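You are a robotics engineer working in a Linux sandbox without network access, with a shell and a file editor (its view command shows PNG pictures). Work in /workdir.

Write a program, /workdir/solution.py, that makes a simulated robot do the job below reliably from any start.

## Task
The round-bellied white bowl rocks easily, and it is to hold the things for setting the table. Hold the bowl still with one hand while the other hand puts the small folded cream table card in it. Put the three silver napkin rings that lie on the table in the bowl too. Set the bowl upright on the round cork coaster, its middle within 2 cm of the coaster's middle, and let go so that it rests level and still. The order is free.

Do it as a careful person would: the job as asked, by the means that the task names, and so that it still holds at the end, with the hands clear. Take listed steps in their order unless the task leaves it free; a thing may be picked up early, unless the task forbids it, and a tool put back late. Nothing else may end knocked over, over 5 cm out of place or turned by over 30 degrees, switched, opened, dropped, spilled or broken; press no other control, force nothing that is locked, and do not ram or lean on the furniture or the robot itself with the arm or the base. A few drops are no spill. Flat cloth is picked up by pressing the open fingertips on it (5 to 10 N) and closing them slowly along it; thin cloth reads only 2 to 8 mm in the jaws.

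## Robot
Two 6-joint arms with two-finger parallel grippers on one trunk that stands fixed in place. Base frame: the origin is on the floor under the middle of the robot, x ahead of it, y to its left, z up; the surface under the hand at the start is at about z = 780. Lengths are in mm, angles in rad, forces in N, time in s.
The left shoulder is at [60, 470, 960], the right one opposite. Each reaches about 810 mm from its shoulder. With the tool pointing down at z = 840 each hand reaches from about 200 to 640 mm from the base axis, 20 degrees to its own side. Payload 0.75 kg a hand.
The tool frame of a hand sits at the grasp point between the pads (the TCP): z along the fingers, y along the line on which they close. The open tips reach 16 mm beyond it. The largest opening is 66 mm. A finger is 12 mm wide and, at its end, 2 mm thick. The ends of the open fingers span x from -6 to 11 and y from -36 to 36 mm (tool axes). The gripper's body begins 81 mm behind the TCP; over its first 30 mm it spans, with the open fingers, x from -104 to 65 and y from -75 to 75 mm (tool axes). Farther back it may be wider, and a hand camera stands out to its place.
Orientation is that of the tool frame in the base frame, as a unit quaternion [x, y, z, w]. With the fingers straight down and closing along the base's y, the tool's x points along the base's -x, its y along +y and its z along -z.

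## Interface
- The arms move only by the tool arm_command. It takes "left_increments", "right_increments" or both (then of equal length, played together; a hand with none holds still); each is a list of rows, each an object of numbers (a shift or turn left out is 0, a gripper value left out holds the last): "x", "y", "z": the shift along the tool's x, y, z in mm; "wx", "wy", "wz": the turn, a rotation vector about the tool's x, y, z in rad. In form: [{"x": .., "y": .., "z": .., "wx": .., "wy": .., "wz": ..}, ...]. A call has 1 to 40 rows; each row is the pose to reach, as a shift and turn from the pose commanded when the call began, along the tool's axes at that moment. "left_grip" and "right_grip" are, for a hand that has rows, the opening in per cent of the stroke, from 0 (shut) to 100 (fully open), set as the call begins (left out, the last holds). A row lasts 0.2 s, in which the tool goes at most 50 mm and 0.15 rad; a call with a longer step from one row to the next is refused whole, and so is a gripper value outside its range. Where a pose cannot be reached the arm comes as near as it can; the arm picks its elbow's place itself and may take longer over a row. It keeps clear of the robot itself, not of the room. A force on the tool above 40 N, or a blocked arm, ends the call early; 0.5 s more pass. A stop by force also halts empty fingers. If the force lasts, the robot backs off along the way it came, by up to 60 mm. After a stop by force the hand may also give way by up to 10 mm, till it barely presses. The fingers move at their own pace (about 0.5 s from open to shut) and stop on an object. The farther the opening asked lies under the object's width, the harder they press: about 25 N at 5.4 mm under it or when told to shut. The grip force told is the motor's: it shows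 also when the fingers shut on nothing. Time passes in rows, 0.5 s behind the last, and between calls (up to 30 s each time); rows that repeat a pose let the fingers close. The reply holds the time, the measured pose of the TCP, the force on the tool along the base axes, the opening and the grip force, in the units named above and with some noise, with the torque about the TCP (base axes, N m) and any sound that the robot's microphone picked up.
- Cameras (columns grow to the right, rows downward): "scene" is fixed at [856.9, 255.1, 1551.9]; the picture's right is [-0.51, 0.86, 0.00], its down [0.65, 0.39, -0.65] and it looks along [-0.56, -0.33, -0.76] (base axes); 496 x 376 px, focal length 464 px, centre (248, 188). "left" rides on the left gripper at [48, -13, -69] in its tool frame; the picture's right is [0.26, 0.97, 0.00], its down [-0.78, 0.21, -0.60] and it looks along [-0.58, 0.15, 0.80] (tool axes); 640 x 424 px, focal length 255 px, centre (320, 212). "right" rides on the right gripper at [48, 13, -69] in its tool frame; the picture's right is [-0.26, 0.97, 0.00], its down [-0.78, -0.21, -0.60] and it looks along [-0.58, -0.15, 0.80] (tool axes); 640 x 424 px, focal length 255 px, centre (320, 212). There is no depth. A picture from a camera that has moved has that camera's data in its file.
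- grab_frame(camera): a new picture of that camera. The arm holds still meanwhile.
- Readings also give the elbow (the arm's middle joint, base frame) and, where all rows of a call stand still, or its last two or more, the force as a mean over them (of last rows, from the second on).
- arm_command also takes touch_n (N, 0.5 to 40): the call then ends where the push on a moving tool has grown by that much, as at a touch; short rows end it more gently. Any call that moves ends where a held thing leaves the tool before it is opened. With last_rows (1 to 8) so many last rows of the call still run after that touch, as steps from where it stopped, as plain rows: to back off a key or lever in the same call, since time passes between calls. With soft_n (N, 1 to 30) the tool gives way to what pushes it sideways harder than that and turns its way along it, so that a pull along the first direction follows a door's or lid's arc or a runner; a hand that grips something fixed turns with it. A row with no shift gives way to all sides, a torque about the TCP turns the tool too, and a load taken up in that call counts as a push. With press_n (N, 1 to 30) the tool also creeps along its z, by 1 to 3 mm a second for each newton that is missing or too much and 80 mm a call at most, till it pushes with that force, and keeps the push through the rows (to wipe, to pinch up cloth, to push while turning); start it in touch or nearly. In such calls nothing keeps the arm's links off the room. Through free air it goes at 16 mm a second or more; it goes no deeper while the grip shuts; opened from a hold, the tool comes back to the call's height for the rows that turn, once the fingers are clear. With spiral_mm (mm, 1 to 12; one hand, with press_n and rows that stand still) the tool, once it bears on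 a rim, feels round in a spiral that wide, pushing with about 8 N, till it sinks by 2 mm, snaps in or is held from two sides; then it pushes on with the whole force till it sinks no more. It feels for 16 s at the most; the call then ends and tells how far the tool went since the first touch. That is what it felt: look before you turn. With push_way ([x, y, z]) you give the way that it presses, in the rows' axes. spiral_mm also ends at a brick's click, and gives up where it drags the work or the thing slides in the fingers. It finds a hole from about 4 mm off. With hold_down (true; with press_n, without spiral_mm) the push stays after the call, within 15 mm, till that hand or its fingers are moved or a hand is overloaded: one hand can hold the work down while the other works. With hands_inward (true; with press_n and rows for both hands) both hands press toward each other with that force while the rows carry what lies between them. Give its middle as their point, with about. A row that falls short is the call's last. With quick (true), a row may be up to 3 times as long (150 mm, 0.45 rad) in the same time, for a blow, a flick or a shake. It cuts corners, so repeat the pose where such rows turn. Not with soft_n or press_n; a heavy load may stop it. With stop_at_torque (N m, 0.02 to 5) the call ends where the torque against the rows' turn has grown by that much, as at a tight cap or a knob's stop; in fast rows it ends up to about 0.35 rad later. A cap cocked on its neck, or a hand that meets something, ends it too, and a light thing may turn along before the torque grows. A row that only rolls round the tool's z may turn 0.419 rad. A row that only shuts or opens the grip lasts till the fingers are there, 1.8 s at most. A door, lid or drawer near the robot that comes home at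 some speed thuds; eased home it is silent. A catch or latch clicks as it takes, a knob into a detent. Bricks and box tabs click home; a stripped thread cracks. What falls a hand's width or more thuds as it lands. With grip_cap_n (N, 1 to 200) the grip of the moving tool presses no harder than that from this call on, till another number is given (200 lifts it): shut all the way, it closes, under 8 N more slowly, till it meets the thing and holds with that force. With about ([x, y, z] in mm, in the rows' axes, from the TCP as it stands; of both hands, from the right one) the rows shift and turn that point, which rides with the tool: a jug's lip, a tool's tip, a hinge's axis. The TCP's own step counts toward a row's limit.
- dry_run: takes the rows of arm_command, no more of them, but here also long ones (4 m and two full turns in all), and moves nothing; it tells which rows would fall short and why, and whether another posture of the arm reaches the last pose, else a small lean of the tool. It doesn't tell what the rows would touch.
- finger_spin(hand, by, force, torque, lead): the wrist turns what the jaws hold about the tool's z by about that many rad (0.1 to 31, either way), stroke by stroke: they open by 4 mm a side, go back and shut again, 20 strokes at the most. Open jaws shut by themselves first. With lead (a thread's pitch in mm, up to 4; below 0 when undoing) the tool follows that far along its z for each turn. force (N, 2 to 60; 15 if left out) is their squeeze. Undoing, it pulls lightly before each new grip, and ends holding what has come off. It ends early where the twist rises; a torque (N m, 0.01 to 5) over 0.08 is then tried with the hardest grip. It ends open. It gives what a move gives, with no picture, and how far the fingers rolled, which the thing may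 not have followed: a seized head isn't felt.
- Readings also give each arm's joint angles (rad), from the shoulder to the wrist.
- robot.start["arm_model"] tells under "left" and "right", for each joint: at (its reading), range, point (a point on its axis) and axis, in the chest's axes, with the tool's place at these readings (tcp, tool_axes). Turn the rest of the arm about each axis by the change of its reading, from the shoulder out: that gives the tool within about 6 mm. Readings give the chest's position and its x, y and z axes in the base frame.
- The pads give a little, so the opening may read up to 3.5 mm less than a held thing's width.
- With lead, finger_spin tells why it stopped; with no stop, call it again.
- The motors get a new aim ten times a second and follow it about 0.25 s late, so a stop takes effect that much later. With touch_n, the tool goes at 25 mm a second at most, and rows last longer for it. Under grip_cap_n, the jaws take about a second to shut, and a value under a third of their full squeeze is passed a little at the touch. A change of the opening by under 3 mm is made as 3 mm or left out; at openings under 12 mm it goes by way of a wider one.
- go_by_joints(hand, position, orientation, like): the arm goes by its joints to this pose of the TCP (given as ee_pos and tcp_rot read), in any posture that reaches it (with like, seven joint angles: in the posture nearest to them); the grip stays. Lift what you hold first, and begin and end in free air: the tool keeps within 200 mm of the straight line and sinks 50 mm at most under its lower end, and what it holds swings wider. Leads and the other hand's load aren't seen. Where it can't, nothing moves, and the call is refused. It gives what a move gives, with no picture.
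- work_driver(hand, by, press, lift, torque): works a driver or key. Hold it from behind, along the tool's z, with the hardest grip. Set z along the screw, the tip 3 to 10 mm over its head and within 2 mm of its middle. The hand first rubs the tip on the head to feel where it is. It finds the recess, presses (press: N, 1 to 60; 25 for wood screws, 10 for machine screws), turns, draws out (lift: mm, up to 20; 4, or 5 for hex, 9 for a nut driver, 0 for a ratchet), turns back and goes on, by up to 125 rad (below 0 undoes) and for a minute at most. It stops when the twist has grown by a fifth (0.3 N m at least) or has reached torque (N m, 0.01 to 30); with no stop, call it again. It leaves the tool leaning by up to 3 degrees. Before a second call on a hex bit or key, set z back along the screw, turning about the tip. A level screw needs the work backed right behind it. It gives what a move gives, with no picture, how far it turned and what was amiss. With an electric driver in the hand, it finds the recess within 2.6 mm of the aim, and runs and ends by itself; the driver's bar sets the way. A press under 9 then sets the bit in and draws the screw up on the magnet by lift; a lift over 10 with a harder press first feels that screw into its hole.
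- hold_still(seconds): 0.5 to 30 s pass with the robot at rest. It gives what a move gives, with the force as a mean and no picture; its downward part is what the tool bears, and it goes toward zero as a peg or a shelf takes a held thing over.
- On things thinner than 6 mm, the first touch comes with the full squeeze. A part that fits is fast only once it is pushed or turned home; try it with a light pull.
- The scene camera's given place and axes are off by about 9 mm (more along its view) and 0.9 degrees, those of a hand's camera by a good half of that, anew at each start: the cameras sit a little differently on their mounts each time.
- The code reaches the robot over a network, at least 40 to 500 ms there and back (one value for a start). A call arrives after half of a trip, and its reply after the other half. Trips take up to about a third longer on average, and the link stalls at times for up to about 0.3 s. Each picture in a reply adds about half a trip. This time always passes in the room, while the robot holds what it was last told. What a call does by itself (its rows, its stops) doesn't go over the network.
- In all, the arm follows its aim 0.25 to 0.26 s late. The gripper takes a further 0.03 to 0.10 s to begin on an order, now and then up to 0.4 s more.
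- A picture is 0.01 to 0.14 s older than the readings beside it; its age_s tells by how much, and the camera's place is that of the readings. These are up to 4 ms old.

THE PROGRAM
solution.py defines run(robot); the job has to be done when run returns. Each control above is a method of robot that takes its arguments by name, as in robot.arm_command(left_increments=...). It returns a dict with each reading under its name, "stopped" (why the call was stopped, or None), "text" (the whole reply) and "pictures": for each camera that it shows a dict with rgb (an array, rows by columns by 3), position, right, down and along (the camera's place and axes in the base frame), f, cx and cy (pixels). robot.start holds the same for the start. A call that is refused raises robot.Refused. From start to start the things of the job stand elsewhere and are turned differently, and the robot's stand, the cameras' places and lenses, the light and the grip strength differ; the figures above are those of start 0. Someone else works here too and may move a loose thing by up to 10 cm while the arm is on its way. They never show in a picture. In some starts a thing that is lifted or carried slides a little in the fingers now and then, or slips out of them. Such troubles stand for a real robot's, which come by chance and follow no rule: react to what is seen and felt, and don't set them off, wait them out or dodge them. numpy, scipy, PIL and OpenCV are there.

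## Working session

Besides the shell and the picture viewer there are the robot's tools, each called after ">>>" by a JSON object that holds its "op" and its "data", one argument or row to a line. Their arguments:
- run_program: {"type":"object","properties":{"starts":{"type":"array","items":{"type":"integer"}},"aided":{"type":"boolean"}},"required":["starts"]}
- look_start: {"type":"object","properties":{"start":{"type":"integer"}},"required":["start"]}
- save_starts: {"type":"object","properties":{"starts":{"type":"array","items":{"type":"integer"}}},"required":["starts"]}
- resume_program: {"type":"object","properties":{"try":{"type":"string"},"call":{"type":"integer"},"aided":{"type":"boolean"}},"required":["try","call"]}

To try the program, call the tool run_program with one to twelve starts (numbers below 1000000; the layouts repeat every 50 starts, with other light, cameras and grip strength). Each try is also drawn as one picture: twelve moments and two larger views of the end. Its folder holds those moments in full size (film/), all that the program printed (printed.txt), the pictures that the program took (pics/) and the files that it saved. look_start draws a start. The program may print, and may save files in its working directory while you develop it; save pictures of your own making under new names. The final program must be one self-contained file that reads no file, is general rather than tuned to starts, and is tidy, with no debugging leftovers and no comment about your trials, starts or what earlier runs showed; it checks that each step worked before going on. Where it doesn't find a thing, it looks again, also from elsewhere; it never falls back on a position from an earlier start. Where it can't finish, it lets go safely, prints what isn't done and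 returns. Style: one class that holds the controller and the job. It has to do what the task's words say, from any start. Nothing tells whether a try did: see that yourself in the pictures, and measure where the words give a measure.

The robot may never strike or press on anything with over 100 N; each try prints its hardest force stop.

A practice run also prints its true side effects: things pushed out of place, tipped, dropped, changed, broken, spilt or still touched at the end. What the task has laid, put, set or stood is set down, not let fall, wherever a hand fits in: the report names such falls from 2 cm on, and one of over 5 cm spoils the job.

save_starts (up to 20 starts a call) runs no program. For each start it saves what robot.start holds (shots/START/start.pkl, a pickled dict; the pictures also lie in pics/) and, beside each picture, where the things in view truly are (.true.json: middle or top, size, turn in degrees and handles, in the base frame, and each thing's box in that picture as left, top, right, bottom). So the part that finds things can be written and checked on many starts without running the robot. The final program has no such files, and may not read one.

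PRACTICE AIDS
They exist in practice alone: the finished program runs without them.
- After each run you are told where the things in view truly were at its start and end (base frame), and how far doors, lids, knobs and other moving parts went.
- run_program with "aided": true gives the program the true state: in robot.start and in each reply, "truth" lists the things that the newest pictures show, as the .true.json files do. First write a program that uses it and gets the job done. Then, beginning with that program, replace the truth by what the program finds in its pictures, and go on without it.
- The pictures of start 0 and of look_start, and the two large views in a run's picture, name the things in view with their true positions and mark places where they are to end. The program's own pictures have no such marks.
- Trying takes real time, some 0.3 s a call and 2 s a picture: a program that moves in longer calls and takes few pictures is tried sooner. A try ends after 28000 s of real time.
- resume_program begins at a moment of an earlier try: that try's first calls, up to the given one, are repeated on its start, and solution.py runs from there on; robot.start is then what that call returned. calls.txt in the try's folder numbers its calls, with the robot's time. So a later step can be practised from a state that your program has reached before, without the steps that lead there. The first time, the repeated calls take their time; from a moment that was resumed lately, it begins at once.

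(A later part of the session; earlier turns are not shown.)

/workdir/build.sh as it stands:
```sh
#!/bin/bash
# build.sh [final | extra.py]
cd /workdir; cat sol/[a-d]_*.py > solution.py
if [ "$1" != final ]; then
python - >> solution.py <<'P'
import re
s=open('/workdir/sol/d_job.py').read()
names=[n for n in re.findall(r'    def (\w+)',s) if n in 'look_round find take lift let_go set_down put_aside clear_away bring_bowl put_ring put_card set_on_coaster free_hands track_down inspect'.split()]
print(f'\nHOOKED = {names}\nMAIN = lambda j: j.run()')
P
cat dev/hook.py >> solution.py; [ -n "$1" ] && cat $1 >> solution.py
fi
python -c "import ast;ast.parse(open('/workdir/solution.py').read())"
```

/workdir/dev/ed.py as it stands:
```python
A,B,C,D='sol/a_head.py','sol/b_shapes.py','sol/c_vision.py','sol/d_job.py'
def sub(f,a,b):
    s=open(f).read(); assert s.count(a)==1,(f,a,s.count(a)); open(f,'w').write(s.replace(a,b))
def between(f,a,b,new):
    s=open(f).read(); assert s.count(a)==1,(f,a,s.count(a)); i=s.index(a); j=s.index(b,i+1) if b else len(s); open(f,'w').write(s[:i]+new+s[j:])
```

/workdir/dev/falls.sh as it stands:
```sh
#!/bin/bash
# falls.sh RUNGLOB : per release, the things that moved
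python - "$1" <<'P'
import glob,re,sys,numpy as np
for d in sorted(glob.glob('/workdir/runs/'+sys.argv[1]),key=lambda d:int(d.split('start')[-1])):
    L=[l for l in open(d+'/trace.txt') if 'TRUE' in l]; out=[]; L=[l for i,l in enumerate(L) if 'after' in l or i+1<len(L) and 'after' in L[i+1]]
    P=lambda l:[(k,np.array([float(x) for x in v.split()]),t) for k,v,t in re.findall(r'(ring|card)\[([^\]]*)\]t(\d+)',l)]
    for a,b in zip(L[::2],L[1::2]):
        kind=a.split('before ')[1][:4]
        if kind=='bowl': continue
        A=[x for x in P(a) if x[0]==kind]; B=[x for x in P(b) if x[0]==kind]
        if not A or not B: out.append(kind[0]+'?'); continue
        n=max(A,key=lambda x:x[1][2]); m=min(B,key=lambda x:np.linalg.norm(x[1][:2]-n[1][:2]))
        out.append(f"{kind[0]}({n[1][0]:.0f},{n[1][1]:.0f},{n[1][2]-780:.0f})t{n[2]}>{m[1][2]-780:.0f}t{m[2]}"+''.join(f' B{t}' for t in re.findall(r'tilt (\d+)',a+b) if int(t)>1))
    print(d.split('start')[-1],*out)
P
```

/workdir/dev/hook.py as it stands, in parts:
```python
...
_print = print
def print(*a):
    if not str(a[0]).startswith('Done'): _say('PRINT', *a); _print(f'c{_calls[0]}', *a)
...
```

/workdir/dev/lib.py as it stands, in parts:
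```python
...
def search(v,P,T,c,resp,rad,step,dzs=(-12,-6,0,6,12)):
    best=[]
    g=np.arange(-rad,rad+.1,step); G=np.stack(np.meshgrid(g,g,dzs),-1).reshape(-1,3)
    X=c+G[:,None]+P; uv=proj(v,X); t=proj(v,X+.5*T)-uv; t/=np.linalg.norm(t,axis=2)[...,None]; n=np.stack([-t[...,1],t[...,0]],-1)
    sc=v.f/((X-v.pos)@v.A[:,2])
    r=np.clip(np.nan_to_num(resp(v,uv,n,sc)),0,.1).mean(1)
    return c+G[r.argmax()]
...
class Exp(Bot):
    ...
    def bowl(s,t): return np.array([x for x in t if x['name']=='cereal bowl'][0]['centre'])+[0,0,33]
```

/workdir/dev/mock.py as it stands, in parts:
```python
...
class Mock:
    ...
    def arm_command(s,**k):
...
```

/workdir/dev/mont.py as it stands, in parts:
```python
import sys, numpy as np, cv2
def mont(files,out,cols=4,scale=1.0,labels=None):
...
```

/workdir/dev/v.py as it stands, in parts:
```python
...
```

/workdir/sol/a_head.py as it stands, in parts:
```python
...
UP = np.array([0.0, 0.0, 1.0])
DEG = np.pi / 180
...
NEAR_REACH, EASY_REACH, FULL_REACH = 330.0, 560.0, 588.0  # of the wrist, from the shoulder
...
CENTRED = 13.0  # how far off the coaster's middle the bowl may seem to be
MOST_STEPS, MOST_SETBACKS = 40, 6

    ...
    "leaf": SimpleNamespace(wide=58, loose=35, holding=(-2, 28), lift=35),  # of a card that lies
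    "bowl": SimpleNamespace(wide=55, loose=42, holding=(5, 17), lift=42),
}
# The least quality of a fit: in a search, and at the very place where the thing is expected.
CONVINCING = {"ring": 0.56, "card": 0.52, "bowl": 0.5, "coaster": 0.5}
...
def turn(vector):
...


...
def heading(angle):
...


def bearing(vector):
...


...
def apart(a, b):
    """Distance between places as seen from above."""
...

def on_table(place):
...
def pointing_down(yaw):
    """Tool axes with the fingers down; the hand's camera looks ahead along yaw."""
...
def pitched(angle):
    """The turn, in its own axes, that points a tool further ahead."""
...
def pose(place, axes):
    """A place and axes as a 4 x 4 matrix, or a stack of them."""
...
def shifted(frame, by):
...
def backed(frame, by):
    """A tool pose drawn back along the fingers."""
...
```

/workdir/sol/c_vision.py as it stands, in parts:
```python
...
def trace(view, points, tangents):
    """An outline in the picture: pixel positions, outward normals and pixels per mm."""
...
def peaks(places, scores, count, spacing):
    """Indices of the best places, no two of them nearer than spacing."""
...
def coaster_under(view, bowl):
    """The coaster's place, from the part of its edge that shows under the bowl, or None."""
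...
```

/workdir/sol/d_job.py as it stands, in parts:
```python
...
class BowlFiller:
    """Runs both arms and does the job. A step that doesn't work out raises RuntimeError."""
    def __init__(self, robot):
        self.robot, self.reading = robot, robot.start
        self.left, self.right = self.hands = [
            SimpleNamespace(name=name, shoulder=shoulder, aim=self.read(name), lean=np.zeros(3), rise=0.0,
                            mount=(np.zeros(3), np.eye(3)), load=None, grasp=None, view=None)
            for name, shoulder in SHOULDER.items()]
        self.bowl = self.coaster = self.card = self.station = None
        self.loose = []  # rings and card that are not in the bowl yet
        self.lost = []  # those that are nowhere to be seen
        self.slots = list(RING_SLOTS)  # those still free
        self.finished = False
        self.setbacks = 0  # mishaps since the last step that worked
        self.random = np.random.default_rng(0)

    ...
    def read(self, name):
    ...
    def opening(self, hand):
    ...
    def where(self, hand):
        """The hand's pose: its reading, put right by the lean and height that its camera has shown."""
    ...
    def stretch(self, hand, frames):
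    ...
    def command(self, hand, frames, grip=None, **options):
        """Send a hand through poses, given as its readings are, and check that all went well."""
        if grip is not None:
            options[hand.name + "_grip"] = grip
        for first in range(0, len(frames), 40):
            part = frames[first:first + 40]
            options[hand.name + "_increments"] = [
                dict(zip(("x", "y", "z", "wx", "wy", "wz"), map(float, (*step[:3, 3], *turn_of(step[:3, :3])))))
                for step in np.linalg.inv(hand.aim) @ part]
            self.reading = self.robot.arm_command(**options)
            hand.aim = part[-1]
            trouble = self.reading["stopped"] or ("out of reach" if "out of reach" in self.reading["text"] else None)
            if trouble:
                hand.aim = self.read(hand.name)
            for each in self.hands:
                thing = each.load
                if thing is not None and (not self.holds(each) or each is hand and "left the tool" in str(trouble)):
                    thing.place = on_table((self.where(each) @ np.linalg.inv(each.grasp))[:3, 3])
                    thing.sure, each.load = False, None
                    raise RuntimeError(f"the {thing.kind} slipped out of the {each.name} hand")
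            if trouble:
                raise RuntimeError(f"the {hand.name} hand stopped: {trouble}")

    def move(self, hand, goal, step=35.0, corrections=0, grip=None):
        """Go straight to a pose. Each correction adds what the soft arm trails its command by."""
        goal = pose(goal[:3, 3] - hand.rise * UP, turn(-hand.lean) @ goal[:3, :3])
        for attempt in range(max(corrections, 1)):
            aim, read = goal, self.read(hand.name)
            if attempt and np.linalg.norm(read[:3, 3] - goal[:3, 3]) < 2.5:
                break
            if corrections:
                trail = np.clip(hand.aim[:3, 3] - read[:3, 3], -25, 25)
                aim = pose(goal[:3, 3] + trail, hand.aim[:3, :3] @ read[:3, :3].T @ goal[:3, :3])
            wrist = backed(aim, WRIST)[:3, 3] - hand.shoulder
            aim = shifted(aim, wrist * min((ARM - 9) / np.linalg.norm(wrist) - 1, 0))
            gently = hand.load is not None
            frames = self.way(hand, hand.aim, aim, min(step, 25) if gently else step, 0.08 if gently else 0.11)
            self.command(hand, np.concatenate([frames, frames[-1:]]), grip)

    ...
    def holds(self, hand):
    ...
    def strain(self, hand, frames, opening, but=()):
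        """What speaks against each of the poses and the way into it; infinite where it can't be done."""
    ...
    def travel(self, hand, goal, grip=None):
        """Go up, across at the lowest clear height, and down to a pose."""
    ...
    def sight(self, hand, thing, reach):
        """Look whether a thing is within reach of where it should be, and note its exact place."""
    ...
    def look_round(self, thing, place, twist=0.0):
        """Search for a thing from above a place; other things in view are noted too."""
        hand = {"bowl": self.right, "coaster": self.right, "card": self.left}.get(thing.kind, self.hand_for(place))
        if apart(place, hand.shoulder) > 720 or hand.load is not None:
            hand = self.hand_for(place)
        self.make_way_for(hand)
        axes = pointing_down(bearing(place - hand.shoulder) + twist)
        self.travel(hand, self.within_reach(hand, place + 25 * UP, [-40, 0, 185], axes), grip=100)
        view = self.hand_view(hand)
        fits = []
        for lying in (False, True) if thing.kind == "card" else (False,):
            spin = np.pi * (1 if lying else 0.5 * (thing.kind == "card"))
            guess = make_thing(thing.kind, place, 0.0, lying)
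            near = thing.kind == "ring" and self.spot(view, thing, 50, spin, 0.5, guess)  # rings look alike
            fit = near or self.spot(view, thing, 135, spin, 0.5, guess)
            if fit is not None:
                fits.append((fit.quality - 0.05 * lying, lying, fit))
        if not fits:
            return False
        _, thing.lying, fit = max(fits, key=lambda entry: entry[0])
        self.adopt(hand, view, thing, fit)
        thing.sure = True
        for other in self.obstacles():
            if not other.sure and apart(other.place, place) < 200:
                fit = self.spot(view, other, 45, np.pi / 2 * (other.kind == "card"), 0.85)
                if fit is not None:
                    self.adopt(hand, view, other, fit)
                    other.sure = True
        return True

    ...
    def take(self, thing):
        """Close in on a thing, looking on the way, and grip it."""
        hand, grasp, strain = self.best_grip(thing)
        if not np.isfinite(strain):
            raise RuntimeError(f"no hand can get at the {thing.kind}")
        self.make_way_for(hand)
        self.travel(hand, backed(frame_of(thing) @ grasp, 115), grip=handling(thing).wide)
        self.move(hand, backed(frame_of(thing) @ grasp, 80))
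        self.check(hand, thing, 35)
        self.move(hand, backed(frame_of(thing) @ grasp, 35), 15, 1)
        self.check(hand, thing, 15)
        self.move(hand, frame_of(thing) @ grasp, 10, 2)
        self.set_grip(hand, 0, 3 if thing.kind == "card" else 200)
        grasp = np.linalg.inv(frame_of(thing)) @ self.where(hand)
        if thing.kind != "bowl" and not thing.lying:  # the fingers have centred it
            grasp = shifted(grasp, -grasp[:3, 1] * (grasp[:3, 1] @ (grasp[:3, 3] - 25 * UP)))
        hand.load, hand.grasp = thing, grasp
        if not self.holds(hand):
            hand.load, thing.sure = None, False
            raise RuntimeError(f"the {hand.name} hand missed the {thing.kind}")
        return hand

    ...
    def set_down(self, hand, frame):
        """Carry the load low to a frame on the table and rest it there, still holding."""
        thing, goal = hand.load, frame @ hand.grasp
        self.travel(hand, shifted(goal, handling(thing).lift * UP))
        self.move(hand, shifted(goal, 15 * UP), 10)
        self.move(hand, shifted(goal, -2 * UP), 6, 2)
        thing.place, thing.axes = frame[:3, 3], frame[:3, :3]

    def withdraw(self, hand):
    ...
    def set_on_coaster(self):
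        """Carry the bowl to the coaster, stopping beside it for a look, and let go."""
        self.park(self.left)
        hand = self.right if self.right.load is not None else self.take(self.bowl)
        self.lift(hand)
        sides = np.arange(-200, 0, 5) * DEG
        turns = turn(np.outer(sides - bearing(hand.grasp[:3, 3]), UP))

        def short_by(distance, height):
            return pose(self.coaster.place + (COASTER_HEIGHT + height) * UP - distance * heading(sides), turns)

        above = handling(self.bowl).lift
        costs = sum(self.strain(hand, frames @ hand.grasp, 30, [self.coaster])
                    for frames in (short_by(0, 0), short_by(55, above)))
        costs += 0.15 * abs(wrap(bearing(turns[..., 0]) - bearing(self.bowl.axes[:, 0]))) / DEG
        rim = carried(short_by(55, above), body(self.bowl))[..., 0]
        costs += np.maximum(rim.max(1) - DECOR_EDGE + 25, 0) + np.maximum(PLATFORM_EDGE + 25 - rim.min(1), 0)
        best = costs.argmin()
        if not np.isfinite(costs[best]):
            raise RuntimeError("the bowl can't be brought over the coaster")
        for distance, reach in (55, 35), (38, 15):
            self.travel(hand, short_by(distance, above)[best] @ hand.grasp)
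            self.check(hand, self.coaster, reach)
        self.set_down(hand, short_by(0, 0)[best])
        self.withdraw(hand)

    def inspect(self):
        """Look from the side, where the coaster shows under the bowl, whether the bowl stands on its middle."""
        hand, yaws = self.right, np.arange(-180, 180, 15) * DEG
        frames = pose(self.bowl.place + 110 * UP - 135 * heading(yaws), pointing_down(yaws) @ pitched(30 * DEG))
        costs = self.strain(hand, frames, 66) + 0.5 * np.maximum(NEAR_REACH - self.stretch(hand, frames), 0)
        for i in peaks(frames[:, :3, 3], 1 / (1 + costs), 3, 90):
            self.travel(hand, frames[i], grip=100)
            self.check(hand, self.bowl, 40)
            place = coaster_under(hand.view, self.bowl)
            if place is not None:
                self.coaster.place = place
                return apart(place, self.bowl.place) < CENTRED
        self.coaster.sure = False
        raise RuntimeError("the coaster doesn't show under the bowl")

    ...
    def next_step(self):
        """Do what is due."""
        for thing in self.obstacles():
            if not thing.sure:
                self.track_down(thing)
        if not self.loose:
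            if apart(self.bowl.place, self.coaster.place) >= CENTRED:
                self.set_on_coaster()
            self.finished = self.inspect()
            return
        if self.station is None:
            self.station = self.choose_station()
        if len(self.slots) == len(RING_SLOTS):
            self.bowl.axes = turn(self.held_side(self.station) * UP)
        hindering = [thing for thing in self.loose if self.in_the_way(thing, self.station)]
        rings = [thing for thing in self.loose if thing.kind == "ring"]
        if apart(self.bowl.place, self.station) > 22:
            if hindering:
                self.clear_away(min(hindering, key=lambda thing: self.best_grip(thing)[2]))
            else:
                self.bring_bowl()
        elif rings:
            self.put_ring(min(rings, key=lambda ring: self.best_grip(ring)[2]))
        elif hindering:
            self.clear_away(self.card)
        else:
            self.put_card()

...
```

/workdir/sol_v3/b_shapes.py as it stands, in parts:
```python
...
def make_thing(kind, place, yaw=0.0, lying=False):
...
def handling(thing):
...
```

>>> {"op": "resume_program", "data": {
  "try": "028_start35",
  "call": 196,
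  "aided": true
}}

```text
start 35: the program ran to its end; ended at 272 s after 3 calls; force stops 0; side effects: bowl is still touched; picture: runs/029_start35/film.png
truly, at the start (base frame, mm): cereal bowl middle [449.0, -177.0, 814.0], turned -26.0 degrees; table card middle [364.0, 35.0, 808.0], turned -28.0 degrees; bowl top [449.0, -177.0, 788.0], turned -26.0 degrees; napkin ring middle [548.0, 42.0, 794.0], turned 173.0 degrees; napkin ring middle [286.0, 132.0, 794.0], turned 9.0 degrees; napkin ring middle [445.0, 133.0, 794.0], turned 123.0 degrees; coaster top [493.0, -416.0, 786.0], turned -37.0 degrees; dark carved bookend middle [739.0, 74.0, 878.0], turned -180.0 degrees; coaster middle [493.0, -416.0, 783.0], turned -37.0 degrees
truly, at the end (base frame, mm): cereal bowl middle [491.0, -401.0, 823.0], turned -122.0 degrees; table card middle [486.0, -385.0, 848.0], turned -162.0 degrees; bowl top [492.0, -404.0, 798.0], turned -122.0 degrees; napkin ring middle [525.0, -412.0, 827.0], turned 47.0 degrees; napkin ring middle [474.0, -427.0, 827.0], turned 25.0 degrees; napkin ring middle [485.0, -384.0, 817.0], turned 91.0 degrees; coaster top [491.0, -412.0, 786.0], turned -38.0 degrees; coaster middle [491.0, -412.0, 783.0], turned -38.0 degrees; green candle lighter middle [675.0, -727.0, 790.0], turned 0.0 degrees; brown carved bookend middle [746.0, -323.0, 878.0], turned 0.0 degrees; brass candle snuffer middle [646.0, -805.0, 798.0], turned 0.0 degrees; thin coverless book middle [743.0, -189.0, 865.0], turned 0.0 degrees; glue-stained coverless book middle [741.0, -160.0, 860.0], turned 0.0 degrees; shed antler middle [591.0, 662.0, 861.0], turned 84.0 degrees; medium white pumpkin middle [645.0, 365.0, 833.0], turned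 -172.0 degrees; tall coverless book middle [743.0, -128.0, 864.0], turned 0.0 degrees
[494.0, -470.9, 875.8] 3.2 21.7 [('bowl', [491.0, -401.0, 823.0], 6, [778.0, 869.0])]
```

>>> {"op": "resume_program", "data": {
  "try": "028_start31",
  "call": 134,
  "aided": true
}}

```text
start 31: the program ran to its end; ended at 218 s after 3 calls; force stops 0; side effects: bowl is still touched; picture: runs/030_start31/film.png
truly, at the start (base frame, mm): cereal bowl middle [324.0, 1.0, 814.0], turned 73.0 degrees; table card middle [266.0, 155.0, 808.0], turned -100.0 degrees; bowl top [324.0, 1.0, 788.0], turned 73.0 degrees; napkin ring middle [360.0, 207.0, 794.0], turned -169.0 degrees; napkin ring middle [292.0, 311.0, 794.0], turned 106.0 degrees; napkin ring middle [504.0, 212.0, 794.0], turned 109.0 degrees; coaster top [496.0, -304.0, 786.0], turned 106.0 degrees; coaster middle [496.0, -304.0, 783.0], turned 106.0 degrees
truly, at the end (base frame, mm): cereal bowl middle [493.0, -250.0, 829.0], turned 19.0 degrees; table card middle [480.0, -245.0, 854.0], turned -99.0 degrees; bowl top [493.0, -252.0, 803.0], turned 19.0 degrees; napkin ring middle [483.0, -244.0, 817.0], turned -155.0 degrees; napkin ring middle [511.0, -229.0, 829.0], turned 99.0 degrees; napkin ring middle [513.0, -278.0, 836.0], turned 114.0 degrees; coaster middle [496.0, -304.0, 783.0], turned 106.0 degrees; green candle lighter middle [675.0, -577.0, 790.0], turned 0.0 degrees; brown carved bookend middle [746.0, -173.0, 878.0], turned 0.0 degrees; thin coverless book middle [743.0, -39.0, 865.0], turned 0.0 degrees; glue-stained coverless book middle [741.0, -10.0, 860.0], turned 0.0 degrees; medium white pumpkin middle [645.0, 515.0, 833.0], turned -172.0 degrees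; tall coverless book middle [743.0, 22.0, 864.0], turned 0.0 degrees; short pale coverless book middle [743.0, 51.0, 854.0], turned 0.0 degrees
[489.9, -318.6, 864.9] 3.0 32.8 [('bowl', [492.0, -250.0, 828.0], 5, [786.0, 871.0])]
```

```bash
cd /workdir; cat > /tmp/e2.py <<'P'
exec(open('/workdir/dev/ed.py').read())
between(D,'''            for each in self.hands:
                thing = each.load
''','''            if trouble:
                raise''','''            for each in self.hands:
                if each.load is not None:
                    self.check_load(each, each is hand and "left the tool" in str(trouble))
''')
sub(D,'''    def move(self, hand, goal''','''    def check_load(self, hand, gone):
        """Notice a load that has left the fingers, or a bowl that has slid until they hold only its lip."""
        thing, gone = hand.load, gone or not self.holds(hand)
        slid = thing is self.bowl and self.opening(hand) < LIP_OPENING <= hand.width
        hand.width = self.opening(hand)
        if gone or slid:
            below = self.where(hand) @ np.linalg.inv(hand.grasp)
            thing.place, thing.axes, thing.sure = on_table(below[:3, 3]), turn(bearing(below[:3, 0]) * UP), False
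            hand.load, hand.grasp = None if gone else thing, backed(hand.grasp, LIP_SLIDE)
            raise RuntimeError(f"the {thing.kind} {'slipped out of' if gone else 'slid in'} the {hand.name} hand")

    def move(self, hand, goal''')
sub(D,"load=None, grasp=None, view=None)","load=None, grasp=None, width=0.0, view=None)")
sub(D,"        hand.load, hand.grasp = thing, grasp\n","        hand.load, hand.grasp, hand.width = thing, grasp, self.opening(hand)\n")
sub(A,'holding=(5, 17), lift=42),\n}\n','holding=(1.8, 17), lift=42),\n}\nLIP_OPENING, LIP_SLIDE = 5.0, 20.0  # a grip that reads less has only the bowl\'s lip, so much farther out\n')
sub(D,"guess = make_thing(thing.kind, place, 0.0, lying)","guess = make_thing(thing.kind, place, bearing(thing.axes[:, 0]), lying)")
sub(D,'''        self.travel(hand, shifted(goal, handling(thing).lift * UP))
        self.move(hand, shifted(goal, 15 * UP), 10)
''','''        if apart(goal[:3, 3], self.where(hand)[:3, 3]) > 12:
            self.travel(hand, shifted(goal, handling(thing).lift * UP))
        self.move(hand, shifted(goal, 15 * UP), 10)
''')
sub(D,'''            if apart(self.bowl.place, self.coaster.place) >= CENTRED:
                self.set_on_coaster()
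            self.finished = self.inspect()
''','''            if not self.placed:
                self.set_on_coaster()
            self.placed = self.finished = self.inspect()
''')
sub(D,'''        self.set_down(hand, short_by(0, 0)[best])
        self.withdraw(hand)
''','''        self.set_down(hand, short_by(0, 0)[best])
        self.placed = True
        self.withdraw(hand)
''')
sub(D,'''        self.coaster.sure = False
        raise RuntimeError("the coaster doesn't show under the bowl")''','''        self.placed = self.coaster.sure = False
        raise RuntimeError("the coaster doesn't show under the bowl")''')
sub(D,"        self.finished = False\n","        self.placed = self.finished = False  # the bowl was set on the coaster, and seen to stand there\n")
sub(A,"MOST_STEPS, MOST_SETBACKS = 40, 6","MOST_STEPS, MOST_SETBACKS = 45, 8")
P
python /tmp/e2.py; dev/falls.sh '028_*'; grep -v " cmd " runs/028_start31/trace.txt | grep -B6 -A14 "c161 PRINT" | cut -c1-170; grep -h "seek.*cardL 135" runs/028_*/trace.txt | awk '{print $7}' | sort | tail -3
```

```text
31 r(-2,-11,25)t9>22t0 r(28,20,47)t23>40t27 r(-22,27,53)t8>35t58 c(-2,-17,71)t54>59t85
32 r(-2,-12,28)t6>22t0 r(24,24,45)t24>39t28 r(-24,29,50)t6>37t52 c(3,-13,73)t49>60t85
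33 r(-1,-11,26)t0>22t0 r(22,25,45)t26>41t27 r(-24,26,46)t16>41t26 c(10,-11,71)t52>59t86
34 r(-1,-12,25)t9>22t0 r(-26,24,52)t4>35t57 r(25,22,46)t23>40t26 c(6,-13,80)t49>59t86
35 r(1,-11,28)t9>22t0 r(-23,24,51)t19>39t28 r(26,23,49)t22>43t28 c(7,-13,71)t50>61t83
36 r(-0,-13,25)t9>22t0 r(24,24,41)t23>39t26 r(-25,26,51)t4>37t52 c(1,-14,81)t51>62t68
37 r(2,-10,25)t7>22t0 r(30,19,43)t19>41t24 r(-22,28,46)t18>44t22 c(-6,-7,84)t48>59t87
38 r(2,-11,29)t4>22t0 r(-25,24,49)t20>40t31 r(27,23,49)t23>44t28 c(3,-14,77)t49>61t88
39 r(2,-13,27)t13>22t0 r(-23,27,49)t2>33t72 r(29,25,46)t23>43t25 B3 c(1,-12,81)t49>60t86
57 r(-3,-9,25)t8>22t0 r(26,26,48)t24>39t29 r(-26,25,46)t22>44t27 c(10,-11,69)t50>60t86
62 r(-1,-12,25)t8>22t0 r(29,21,47)t24>39t30 r(-26,26,54)t12>36t55 c(2,-10,78)t51>59t85
63 r(-1,-10,26)t8>22t0 r(27,22,38)t21>39t30 B9 r(-24,23,53)t9>37t55 c(1,-14,80)t51>62t69
 240.2 c151 set_down right
 246.7 c156   TRUE before bowl bowl [ 496. -289.  820.] tilt 0 card[-11.   5. 846.]t91 ring[-11.   6. 808.]t0 ring[ 13.  24. 823.]t58 ring[ 28. -20. 827.]t34
 246.7 c156 let_go right
 251.6 c159   TRUE after bowl [ 495. -289.  820.] tilt 0 card[-11.   6. 846.]t91 ring[-10.   6. 808.]t0 ring[ 14.  25. 823.]t58 ring[ 29. -19. 827.]t34
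 251.6 c159 inspect
 255.6 c161     seek #51 bowl 40 q0.17 s0.82 [ 485. -280.  790.] d [-8.  7.  4.] tilt [-1.  1.] 0.1s
 255.6 c161 PRINT Mishap: the bowl is not where it was.
 255.6 c161 free_hands
 260.1 c163 track_down bowl[ 493. -287.]
 260.1 c163 find bowl[ 493. -287.]
 260.1 c163 look_round bowl[ 493. -287.]
 263.1 c165     seek #52 bowl 135 q0.98 s0.90 [ 493. -258.  791.] d [ 0. 29.  5.] tilt [-6.  0.] 1.1s
 263.1 c165 inspect
 267.6 c167     seek #53 bowl 40 q0.92 s0.78 [ 504. -271.  785.] d [11. 11. -1.] tilt [-1.  0.] 0.1s
 267.6 c167      coaster_under [ 503. -282.  780.] [ 504. -273.  786.]
q0.29
q0.35
q0.49
```

```bash
cd /workdir && cat dev/x_drop2.py; cat dev/t12.py; python dev/v.py 028_start31 "[51,52,53]" 3 .65
```

```text
def truth(j):
    t=[t for t in j.robot.grab_frame(camera='scene')['truth'] if t['name']=='table card']
    return f"{np.array(t[0]['centre'])} y{t[0]['yaw']:.0f} t{t[0]['tilt']}" if t else 'unseen'
def MAIN(j):
    global grips
    j.left.aim=j.read('left'); j.right.aim=j.read('right'); j.calibrate(j.left)
    m=lambda k,p,y=0.:make_thing(k,[*p,780],y)
    j.bowl=m('bowl',[535,-47]); j.coaster=m('coaster',[525,-283]); j.card=card=m('card',[300,43]); j.loose=[card,m('ring',[302,298])]
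    g0=grips
    for k in (4,4,3,3,2,4):
        def grips(t):
            f,c=g0(t); return (f[[k,k+5]],c[[k,k+5]]) if t.lying else (f,c)
        try:
            if not j.find(card): _print('not found'); break
            _print(k,'believed',card.place,card.lying,f'{bearing(card.axes[:,0])/DEG:.0f}','grip',f'{j.best_grip(card)[2]:.0f}')
            h=j.take(card); o=j.opening(h); j.lift(h); _print('   took',o,j.opening(h),truth(j))
            j.set_down(h,pose([370,110,780],card.axes)); j.withdraw(h); _print('   put',truth(j))
        except RuntimeError as e:
            print(e); j.free_hands()
import sys; sys.path.insert(0,'/workdir/dev')
from mock import *
r=Mock(); j=J(r); r.job=j; j.t=things(28); j.survey(); j.bowl.place=np.array([360,-20,780.]); j.slots=[]
c=j.card; j.loose=[c]; c.lying=True
def f(v): return '.' if not np.isfinite(v) else str(min(9,int(v/10)))
for P in([295,43],[280,80],[300,100],[260,60],[350,100],[420,90],[460,20],[400,200],[270,-80]):
    c.place=np.array([*P,780.]); s=''
    for y in range(-180,180,10): c.axes=turn(y*DEG*UP); s+=f(j.best_grip(c)[2]) if gap(j.bowl,carried(frame_of(c),body(c))).min()>0 or 1 else '#'
    print(P,round(apart(c.place,j.bowl.place)),s)
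c.place=np.array([295,43,780.]); c.axes=turn(108*DEG*UP); j.bowl.place=np.array([535,-47,780.]); F=frame_of(c)@grips(c)[0]; h=j.left
print(j.stretch(h,F),j.roll(h,F)/DEG,100*j.bend(h,F),j.room(h,F,30,[c]),sep='\n')
```

View /workdir/dev/m.png

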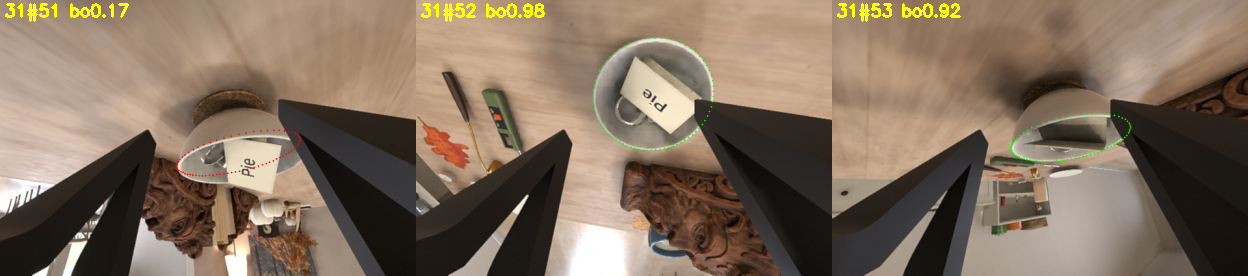

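```bash
cd /workdir && cat > /tmp/e3.py <<'P'
exec(open('/workdir/dev/ed.py').read())
between(D,'''        frames = pose(self.bowl.place + 110 * UP''','''    def track_down''','''        frames = pose(self.bowl.place + 140 * UP - 125 * heading(yaws), pointing_down(yaws) @ pitched(32 * DEG))
        costs = self.strain(hand, frames, 66) + 0.5 * np.maximum(NEAR_REACH - self.stretch(hand, frames), 0)
        for i in peaks(frames[:, :3, 3], 1 / (1 + costs), 4, 70):
            self.travel(hand, frames[i], grip=100)
            place = coaster_under(hand.view, self.bowl) if self.sight(hand, self.bowl, 40) else None
            if place is not None:
                self.coaster.place = place
                return apart(place, self.bowl.place) < CENTRED
        self.placed = self.bowl.sure = self.coaster.sure = False
        raise RuntimeError("the coaster doesn't show under the bowl")

''')
P
python /tmp/e3.py; cat > dev/x_slip.py <<'P'
_S=SimpleNamespace(n=None,done=False)
def _cardtruth(j):
    t=[t for t in j.robot.grab_frame(camera='scene')['truth'] if t['name']=='table card']
    return f"{np.array(t[0]['centre'])} y{t[0]['yaw']:.0f} t{t[0]['tilt']}" if t else 'unseen'
_pc=BowlFiller.put_card; _mv=BowlFiller.move
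def _pc2(s):
    if not _S.done: _S.n=0
    return _pc(s)
def _mv2(s,hand,goal,*a,**k):
    _mv(s,hand,goal,*a,**k)
    if _S.n is not None and not _S.done and hand.load is s.card:
        d=apart(s.where(hand)[:3,3],s.bowl.place); rolled=abs(s.where(hand)[2,1])>.6
        _S.n+=rolled
        if _S.n==1+int(abs(s.robot.start['left_ee_pos'][2])*10)%DROPS:
            _S.done=True; r=[dict(x=0.)]*3
            s.robot.arm_command(left_increments=r,left_grip=70); s.reading=s.robot.arm_command(left_increments=r*3,left_grip=0)
            _print('dropped at',_S.n,s.where(hand)[:3,3],'->',_cardtruth(s),'bowl',s.bowl.place[:2])
BowlFiller.put_card=_pc2; BowlFiller.move=_mv2
DROPS=3
P
./build.sh dev/x_slip.py
```

```text
(no output)
```

>>> {"op": "run_program", "data": {
  "starts": [51,52,54,60,66,69,73,82],
  "aided": true
}}

```text
start 51: the program ran to its end; ended at 310 s after 207 calls; force stops 0; side effects: none; picture: runs/031_start51/film.png
truly, at the start (base frame, mm): cereal bowl middle [518.0, -103.0, 814.0], turned -125.0 degrees; table card middle [351.0, 98.0, 808.0], turned -166.0 degrees; bowl top [518.0, -103.0, 788.0], turned -125.0 degrees; napkin ring middle [451.0, 77.0, 794.0], turned 135.0 degrees; napkin ring middle [455.0, 279.0, 794.0], turned -114.0 degrees; napkin ring middle [459.0, 208.0, 794.0], turned -85.0 degrees; coaster top [530.0, -354.0, 786.0], turned 175.0 degrees; coaster middle [530.0, -354.0, 783.0], turned 175.0 degrees
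truly, at the end (base frame, mm): cereal bowl middle [529.0, -357.0, 820.0], turned -146.0 degrees; table card middle [519.0, -351.0, 845.0], turned -122.0 degrees; bowl top [529.0, -357.0, 794.0], turned -146.0 degrees; napkin ring middle [556.0, -350.0, 822.0], turned 106.0 degrees; napkin ring middle [531.0, -391.0, 825.0], turned -163.0 degrees; napkin ring middle [525.0, -346.0, 808.0], turned -40.0 degrees; coaster top [529.0, -356.0, 786.0], turned 175.0 degrees; coaster middle [529.0, -356.0, 783.0], turned 175.0 degrees
truly, parts that move: lighter gas slider slides from 0 (shut) to 12 (open) mm: 0 at the start, 0 to 0 on the way, 0 at the end
dropped at 1 [370. 144. 913.] -> [326. 113. 808.] y-54 t0 bowl [363. -19.]
c132 Mishap: the card slipped out of the left hand.

start 52: the program ran to its end; ended at 300 s after 166 calls; force stops 0; side effects: tent card was dropped, not set down; table card was let fall 9 cm into its place; picture: runs/031_start52/film.png
truly, at the start (base frame, mm): cereal bowl middle [427.0, -31.0, 814.0], turned -30.0 degrees; table card middle [281.0, 140.0, 808.0], turned 15.0 degrees; bowl top [427.0, -31.0, 788.0], turned -30.0 degrees; napkin ring middle [413.0, 209.0, 794.0], turned -51.0 degrees; napkin ring middle [305.0, 357.0, 794.0], turned 121.0 degrees; napkin ring middle [520.0, 177.0, 794.0], turned 33.0 degrees; coaster top [512.0, -292.0, 786.0], turned 55.0 degrees; coaster middle [512.0, -292.0, 783.0], turned 55.0 degrees; medium white pumpkin middle [645.0, 465.0, 833.0], turned -172.0 degrees; dark carved bookend middle [739.0, 174.0, 878.0], turned -180.0 degrees
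truly, at the end (base frame, mm): cereal bowl middle [338.0, -21.0, 814.0], turned -38.0 degrees; table card middle [357.0, 85.0, 791.0], turned -168.0 degrees; napkin ring middle [369.0, -34.0, 819.0], turned -38.0 degrees; napkin ring middle [326.0, -20.0, 802.0], turned 173.0 degrees; napkin ring middle [344.0, 7.0, 817.0], turned -40.0 degrees; coaster top [512.0, -292.0, 786.0], turned 55.0 degrees; coaster middle [512.0, -292.0, 783.0], turned 55.0 degrees; medium white pumpkin middle [645.0, 465.0, 833.0], turned -172.0 degrees; green candle lighter middle [675.0, -627.0, 790.0], turned 0.0 degrees
truly, parts that move: lighter gas slider slides from 0 (shut) to 12 (open) mm: 0 at the start, 0 to 0 on the way, 0 at the end; lighter trigger slides from 0 (shut) to 9 (open) mm: -0 at the start, -0 to -0 on the way, -0 at the end
dropped at 2 [351.  82. 928.] -> [352. 104. 791.] y-173 t112 bowl [359. -19.]
c119 Mishap: the card slipped out of the left hand.
c145 Mishap: the card slipped out of the left hand.
c150 Mishap: the left hand stopped: out of reach.
c153 Mishap: the left hand stopped: out of reach.
c154 Mishap: the left hand stopped: out of reach.
c157 Mishap: the left hand stopped: out of reach.
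c158 Mishap: the left hand stopped: out of reach.
c163 Mishap: the card is not where it was.
c166 Not done: a card is not in the bowl; the bowl was not seen on the middle of the coaster.

start 54: the program ran to its end; ended at 363 s after 229 calls; force stops 0; side effects: tent card on the floor; picture: runs/031_start54/film.png
truly, at the start (base frame, mm): cereal bowl middle [496.0, -108.0, 814.0], turned -152.0 degrees; table card middle [329.0, 149.0, 808.0], turned 178.0 degrees; bowl top [496.0, -108.0, 788.0], turned -152.0 degrees; napkin ring middle [616.0, 60.0, 794.0], turned 172.0 degrees; napkin ring middle [343.0, 271.0, 794.0], turned 176.0 degrees; napkin ring middle [431.0, 256.0, 794.0], turned -145.0 degrees; coaster top [572.0, -281.0, 786.0], turned -171.0 degrees; coaster middle [572.0, -281.0, 783.0], turned -171.0 degrees
truly, at the end (base frame, mm): cereal bowl middle [564.0, -280.0, 820.0], turned 109.0 degrees; table card middle [223.0, 206.0, 45.0], turned -162.0 degrees; bowl top [564.0, -280.0, 794.0], turned 109.0 degrees; napkin ring middle [592.0, -304.0, 830.0], turned -34.0 degrees; napkin ring middle [567.0, -268.0, 808.0], turned 91.0 degrees; napkin ring middle [539.0, -303.0, 826.0], turned 120.0 degrees; coaster top [566.0, -282.0, 786.0], turned -167.0 degrees; coaster middle [566.0, -282.0, 783.0], turned -167.0 degrees; medium white pumpkin middle [695.0, 415.0, 833.0], turned -172.0 degrees
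truly, parts that move: lighter gas slider slides from 0 (shut) to 12 (open) mm: 0 at the start, 0 to 0 on the way, 0 at the end
c24 Mishap: the bowl slid in the right hand.
c39 Mishap: the ring slipped out of the left hand.
dropped at 2 [348.  68. 928.] -> [223. 206.  45.] y-162 t90 bowl [358. -35.]
c128 Mishap: the card slipped out of the left hand.
c194 Mishap: the bowl slid in the right hand.
c229 Not done: a card was lost from sight.

start 60: the program ran to its end; ended at 317 s after 189 calls; force stops 0; side effects: none; picture: runs/031_start60/film.png
truly, at the start (base frame, mm): cereal bowl middle [505.0, -23.0, 814.0], turned -96.0 degrees; table card middle [451.0, 169.0, 808.0], turned 27.0 degrees; bowl top [505.0, -23.0, 788.0], turned -96.0 degrees; napkin ring middle [571.0, 121.0, 794.0], turned -130.0 degrees; napkin ring middle [275.0, 352.0, 794.0], turned -42.0 degrees; napkin ring middle [280.0, 219.0, 794.0], turned 89.0 degrees; coaster top [502.0, -321.0, 786.0], turned 83.0 degrees; coaster middle [502.0, -321.0, 783.0], turned 83.0 degrees; dark carved bookend middle [739.0, 174.0, 878.0], turned -180.0 degrees; glue-stained coverless book middle [741.0, -60.0, 860.0], turned 0.0 degrees; tall coverless book middle [743.0, -28.0, 864.0], turned 0.0 degrees; thin coverless book middle [743.0, -89.0, 865.0], turned 0.0 degrees; short pale coverless book middle [743.0, 1.0, 854.0], turned 0.0 degrees; medium white pumpkin middle [645.0, 465.0, 833.0], turned -172.0 degrees; short tan coverless book middle [742.0, 34.0, 853.0], turned 0.0 degrees
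truly, at the end (base frame, mm): cereal bowl middle [502.0, -317.0, 820.0], turned -88.0 degrees; table card middle [490.0, -319.0, 845.0], turned -79.0 degrees; bowl top [502.0, -317.0, 794.0], turned -88.0 degrees; napkin ring middle [525.0, -289.0, 830.0], turned 89.0 degrees; napkin ring middle [529.0, -340.0, 826.0], turned 65.0 degrees; napkin ring middle [490.0, -315.0, 808.0], turned 155.0 degrees; coaster top [502.0, -321.0, 786.0], turned 82.0 degrees; coaster middle [502.0, -321.0, 783.0], turned 82.0 degrees; lighter gas slider middle [589.0, -621.0, 802.0], slid to 0.0 (shut 0.0, open 12.0); green candle lighter middle [675.0, -627.0, 790.0], turned 0.0 degrees
truly, parts that move: lighter gas slider slides from 0 (shut) to 12 (open) mm: 0 at the start, 0 to 0 on the way, 0 at the end; lighter trigger slides from 0 (shut) to 9 (open) mm: -0 at the start, -0 to -0 on the way, -0 at the end
dropped at 1 [368. 141. 916.] -> [330. 122. 808.] y-49 t0 bowl [360. -20.]
c114 Mishap: the card slipped out of the left hand.

start 66: the program ran to its end; ended at 253 s after 166 calls; force stops 0; side effects: tent card was dropped, not set down; table card was let fall 6 cm into its place; picture: runs/031_start66/film.png
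truly, at the start (base frame, mm): cereal bowl middle [389.0, -67.0, 814.0], turned 73.0 degrees; table card middle [462.0, 94.0, 808.0], turned 92.0 degrees; bowl top [389.0, -67.0, 788.0], turned 73.0 degrees; napkin ring middle [588.0, 137.0, 794.0], turned -14.0 degrees; napkin ring middle [375.0, 312.0, 794.0], turned 157.0 degrees; napkin ring middle [387.0, 161.0, 794.0], turned -77.0 degrees; coaster top [456.0, -401.0, 786.0], turned 66.0 degrees; coaster middle [456.0, -401.0, 783.0], turned 66.0 degrees; medium white pumpkin middle [695.0, 415.0, 833.0], turned -172.0 degrees
truly, at the end (base frame, mm): cereal bowl middle [457.0, -398.0, 820.0], turned 25.0 degrees; table card middle [456.0, -377.0, 856.0], turned 81.0 degrees; bowl top [457.0, -398.0, 794.0], turned 25.0 degrees; napkin ring middle [473.0, -377.0, 821.0], turned -104.0 degrees; napkin ring middle [478.0, -426.0, 825.0], turned 152.0 degrees; napkin ring middle [446.0, -394.0, 808.0], turned -30.0 degrees; coaster top [456.0, -401.0, 786.0], turned 66.0 degrees; coaster middle [456.0, -401.0, 783.0], turned 66.0 degrees; medium white pumpkin middle [695.0, 415.0, 833.0], turned -172.0 degrees
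dropped at 3 [346.  36. 918.] -> [344.  -7. 852.] y104 t93 bowl [355. -31.]
c134 Mishap: the card slipped out of the left hand.

start 69: the program ran to its end; ended at 356 s after 225 calls; force stops 0; side effects: none; picture: runs/031_start69/film.png
truly, at the start (base frame, mm): cereal bowl middle [440.0, -88.0, 814.0], turned -87.0 degrees; table card middle [270.0, 224.0, 808.0], turned 19.0 degrees; bowl top [440.0, -88.0, 788.0], turned -87.0 degrees; napkin ring middle [565.0, 68.0, 794.0], turned 150.0 degrees; napkin ring middle [304.0, 307.0, 794.0], turned 20.0 degrees; napkin ring middle [439.0, 202.0, 794.0], turned -52.0 degrees; coaster top [438.0, -301.0, 786.0], turned 91.0 degrees; medium white pumpkin middle [645.0, 465.0, 833.0], turned -172.0 degrees; dark carved bookend middle [739.0, 174.0, 878.0], turned -180.0 degrees; coaster middle [438.0, -301.0, 783.0], turned 91.0 degrees; short tan coverless book middle [742.0, 34.0, 853.0], turned 0.0 degrees
truly, at the end (base frame, mm): cereal bowl middle [436.0, -300.0, 820.0], turned -100.0 degrees; table card middle [425.0, -306.0, 845.0], turned 113.0 degrees; bowl top [436.0, -300.0, 794.0], turned -100.0 degrees; napkin ring middle [454.0, -270.0, 828.0], turned 91.0 degrees; napkin ring middle [466.0, -318.0, 826.0], turned 50.0 degrees; napkin ring middle [423.0, -302.0, 808.0], turned -5.0 degrees; coaster top [438.0, -301.0, 786.0], turned 91.0 degrees; coaster middle [438.0, -301.0, 783.0], turned 91.0 degrees; green candle lighter middle [675.0, -627.0, 790.0], turned 0.0 degrees
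truly, parts that move: lighter gas slider slides from 0 (shut) to 12 (open) mm: 0 at the start, 0 to 0 on the way, 0 at the end; lighter trigger slides from 0 (shut) to 9 (open) mm: -0 at the start, -0 to -0 on the way, -0 at the end
dropped at 1 [364. 145. 913.] -> [318. 125. 808.] y133 t0 bowl [358. -18.]
c114 Mishap: the card slipped out of the left hand.
c154 Mishap: the card is not where it was.

start 73: the program ran to its end; ended at 341 s after 196 calls; force stops 0; side effects: tent card on the floor; picture: runs/031_start73/film.png
truly, at the start (base frame, mm): cereal bowl middle [324.0, -204.0, 814.0], turned -104.0 degrees; table card middle [391.0, 147.0, 808.0], turned -113.0 degrees; bowl top [324.0, -204.0, 788.0], turned -104.0 degrees; napkin ring middle [509.0, -3.0, 794.0], turned -58.0 degrees; napkin ring middle [295.0, 198.0, 794.0], turned 21.0 degrees; napkin ring middle [486.0, 173.0, 794.0], turned 127.0 degrees; coaster top [503.0, -344.0, 786.0], turned 101.0 degrees; coaster middle [503.0, -344.0, 783.0], turned 101.0 degrees; thin coverless book middle [743.0, -139.0, 865.0], turned 0.0 degrees; glue-stained coverless book middle [741.0, -110.0, 860.0], turned 0.0 degrees; brown carved bookend middle [746.0, -273.0, 878.0], turned 0.0 degrees; tall coverless book middle [743.0, -78.0, 864.0], turned 0.0 degrees; short pale coverless book middle [743.0, -49.0, 854.0], turned 0.0 degrees
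truly, at the end (base frame, mm): cereal bowl middle [498.0, -340.0, 820.0], turned -140.0 degrees; bowl top [498.0, -340.0, 794.0], turned -140.0 degrees; napkin ring middle [522.0, -314.0, 831.0], turned -90.0 degrees; napkin ring middle [523.0, -364.0, 826.0], turned 28.0 degrees; napkin ring middle [486.0, -338.0, 808.0], turned 156.0 degrees; coaster top [503.0, -344.0, 786.0], turned 101.0 degrees; coaster middle [503.0, -344.0, 783.0], turned 101.0 degrees; medium white pumpkin middle [645.0, 415.0, 833.0], turned -172.0 degrees; shed antler middle [591.0, 712.0, 861.0], turned 84.0 degrees
truly, parts that move: lighter gas slider slides from 0 (shut) to 12 (open) mm: 0 at the start, 0 to 0 on the way, 0 at the end
dropped at 2 [349.  83. 931.] -> [225.  77. 790.] y-167 t115 bowl [358. -18.]
c114 Mishap: the card slipped out of the left hand.
c196 Not done: a card was lost from sight.

start 82: the program ran to its end; ended at 314 s after 235 calls; force stops 0; side effects: tent card was dropped, not set down; table card was let fall 12 cm into its place; picture: runs/031_start82/film.png
truly, at the start (base frame, mm): cereal bowl middle [452.0, -4.0, 814.0], turned 152.0 degrees; table card middle [296.0, 176.0, 808.0], turned 69.0 degrees; bowl top [452.0, -4.0, 788.0], turned 152.0 degrees; napkin ring middle [552.0, 147.0, 794.0], turned 131.0 degrees; napkin ring middle [351.0, 337.0, 794.0], turned 1.0 degrees; napkin ring middle [528.0, 233.0, 794.0], turned 68.0 degrees; coaster top [469.0, -188.0, 786.0], turned 165.0 degrees; coaster middle [469.0, -188.0, 783.0], turned 165.0 degrees
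truly, at the end (base frame, mm): cereal bowl middle [357.0, -7.0, 814.0], turned 157.0 degrees; table card middle [245.0, 120.0, 791.0], turned -22.0 degrees; bowl top [357.0, -7.0, 788.0], turned 157.0 degrees; napkin ring middle [370.0, 25.0, 824.0], turned 61.0 degrees; napkin ring middle [345.0, -11.0, 802.0], turned 65.0 degrees; napkin ring middle [389.0, -20.0, 820.0], turned 37.0 degrees; coaster top [469.0, -188.0, 786.0], turned 165.0 degrees; coaster middle [469.0, -188.0, 783.0], turned 165.0 degrees; green candle lighter middle [675.0, -577.0, 790.0], turned 0.0 degrees
c60 Mishap: the ring slipped out of the left hand.
c73 Mishap: the ring slipped out of the left hand.
dropped at 2 [351.  83. 930.] -> [245. 120. 791.] y-22 t112 bowl [359. -18.]
c141 Mishap: the card slipped out of the left hand.
c163 Mishap: no hand can get at the card.
c174 Mishap: no hand can get at the card.
c185 Mishap: no hand can get at the card.
c196 Mishap: no hand can get at the card.
c207 Mishap: no hand can get at the card.
c219 Mishap: no hand can get at the card.
c230 Mishap: no hand can get at the card.
c235 Not done: a card is not in the bowl; the bowl was not seen on the middle of the coaster.
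```

```bash
cd /workdir; cat > dev/slips.py <<'P'
import glob,re,sys,numpy as np,collections
ev=collections.defaultdict(list); ok=collections.defaultdict(list)
for d in sorted(sum((glob.glob('/workdir/runs/'+g) for g in sys.argv[1:]),[])):
    t=open(d+'/trace.txt').read().split('\n'); forced='dropped at' in open(d+'/printed.txt').read(); kind={}; cur=None; pos={}
    slippery=any('slipped' in l or 'slid in' in l for l in t)
    for l in t:
        if not l.strip(): continue
        T=float(l[:6]); w=l[12:].split()
        if w[0]=='take': last=re.match(r'[a-z]+',w[1]).group()
        if w[0]=='take' and last=='bowl': kind['r']='bowl'
        elif w[0]=='take': kind['l']=kind['r2']=last
        if w[0]=='lift': h=w[1][0]; cur=dict(k=('bowl' if h=='r' and (last!='ring') else last),h=h,t0=T,d=0,t=T)
        if w[0]=='cmd':
            p=np.array([float(x) for x in re.search(r'\[(.*?)\]',l).group(1).split()])
            if cur and w[1]==cur['h']: cur['d0']=cur['d']; cur['d']+=np.linalg.norm(p-pos[w[1]]); cur['t']=T
            pos[w[1]]=p
        if cur and w[0]=='let_go': ok[cur['k']].append((T-cur['t0'],cur['d'],slippery)); cur=None
        if cur and w[0]=='PRINT':
            if ('slipped' in l or 'slid in' in l) and not(forced and cur['k']=='card'): ev[cur['k']].append(f"{cur['t']-cur['t0']:.0f}-{T-cur['t0']:.0f}s/{cur['d0']:.0f}-{cur['d']:.0f}")
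            cur=None
for k in ok: a=np.array(ok[k]); print(k,len(a),'in slippery',int(a[:,2].sum()),'mean',a.mean(0)[:2].round(),len(ev[k]),*sorted(ev[k],key=lambda s:float(s.split('-')[0])))
P
python dev/slips.py '024_*' '027_*' '028_*' '031_*'
```

```text
ring 131 in slippery 62 mean [ 13. 373.] 4 0-2s/0-25 0-2s/0-26 0-2s/0-18 0-2s/0-20
bowl 74 in slippery 33 mean [ 11. 280.] 12 0-2s/0-30 0-2s/0-26 0-2s/0-23 2-5s/14-149 2-5s/17-269 2-4s/18-193 2-6s/21-313 2-4s/21-165 2-4s/18-167 2-7s/15-252 4-5s/52-90 5-7s/158-170
card 67 in slippery 29 mean [ 12. 216.] 10 0-2s/0-27 0-2s/0-28 2-6s/22-93 2-4s/18-76 2-4s/25-86 3-5s/51-106 3-5s/55-126 3-5s/49-71 3-6s/49-108 5-7s/169-186
```

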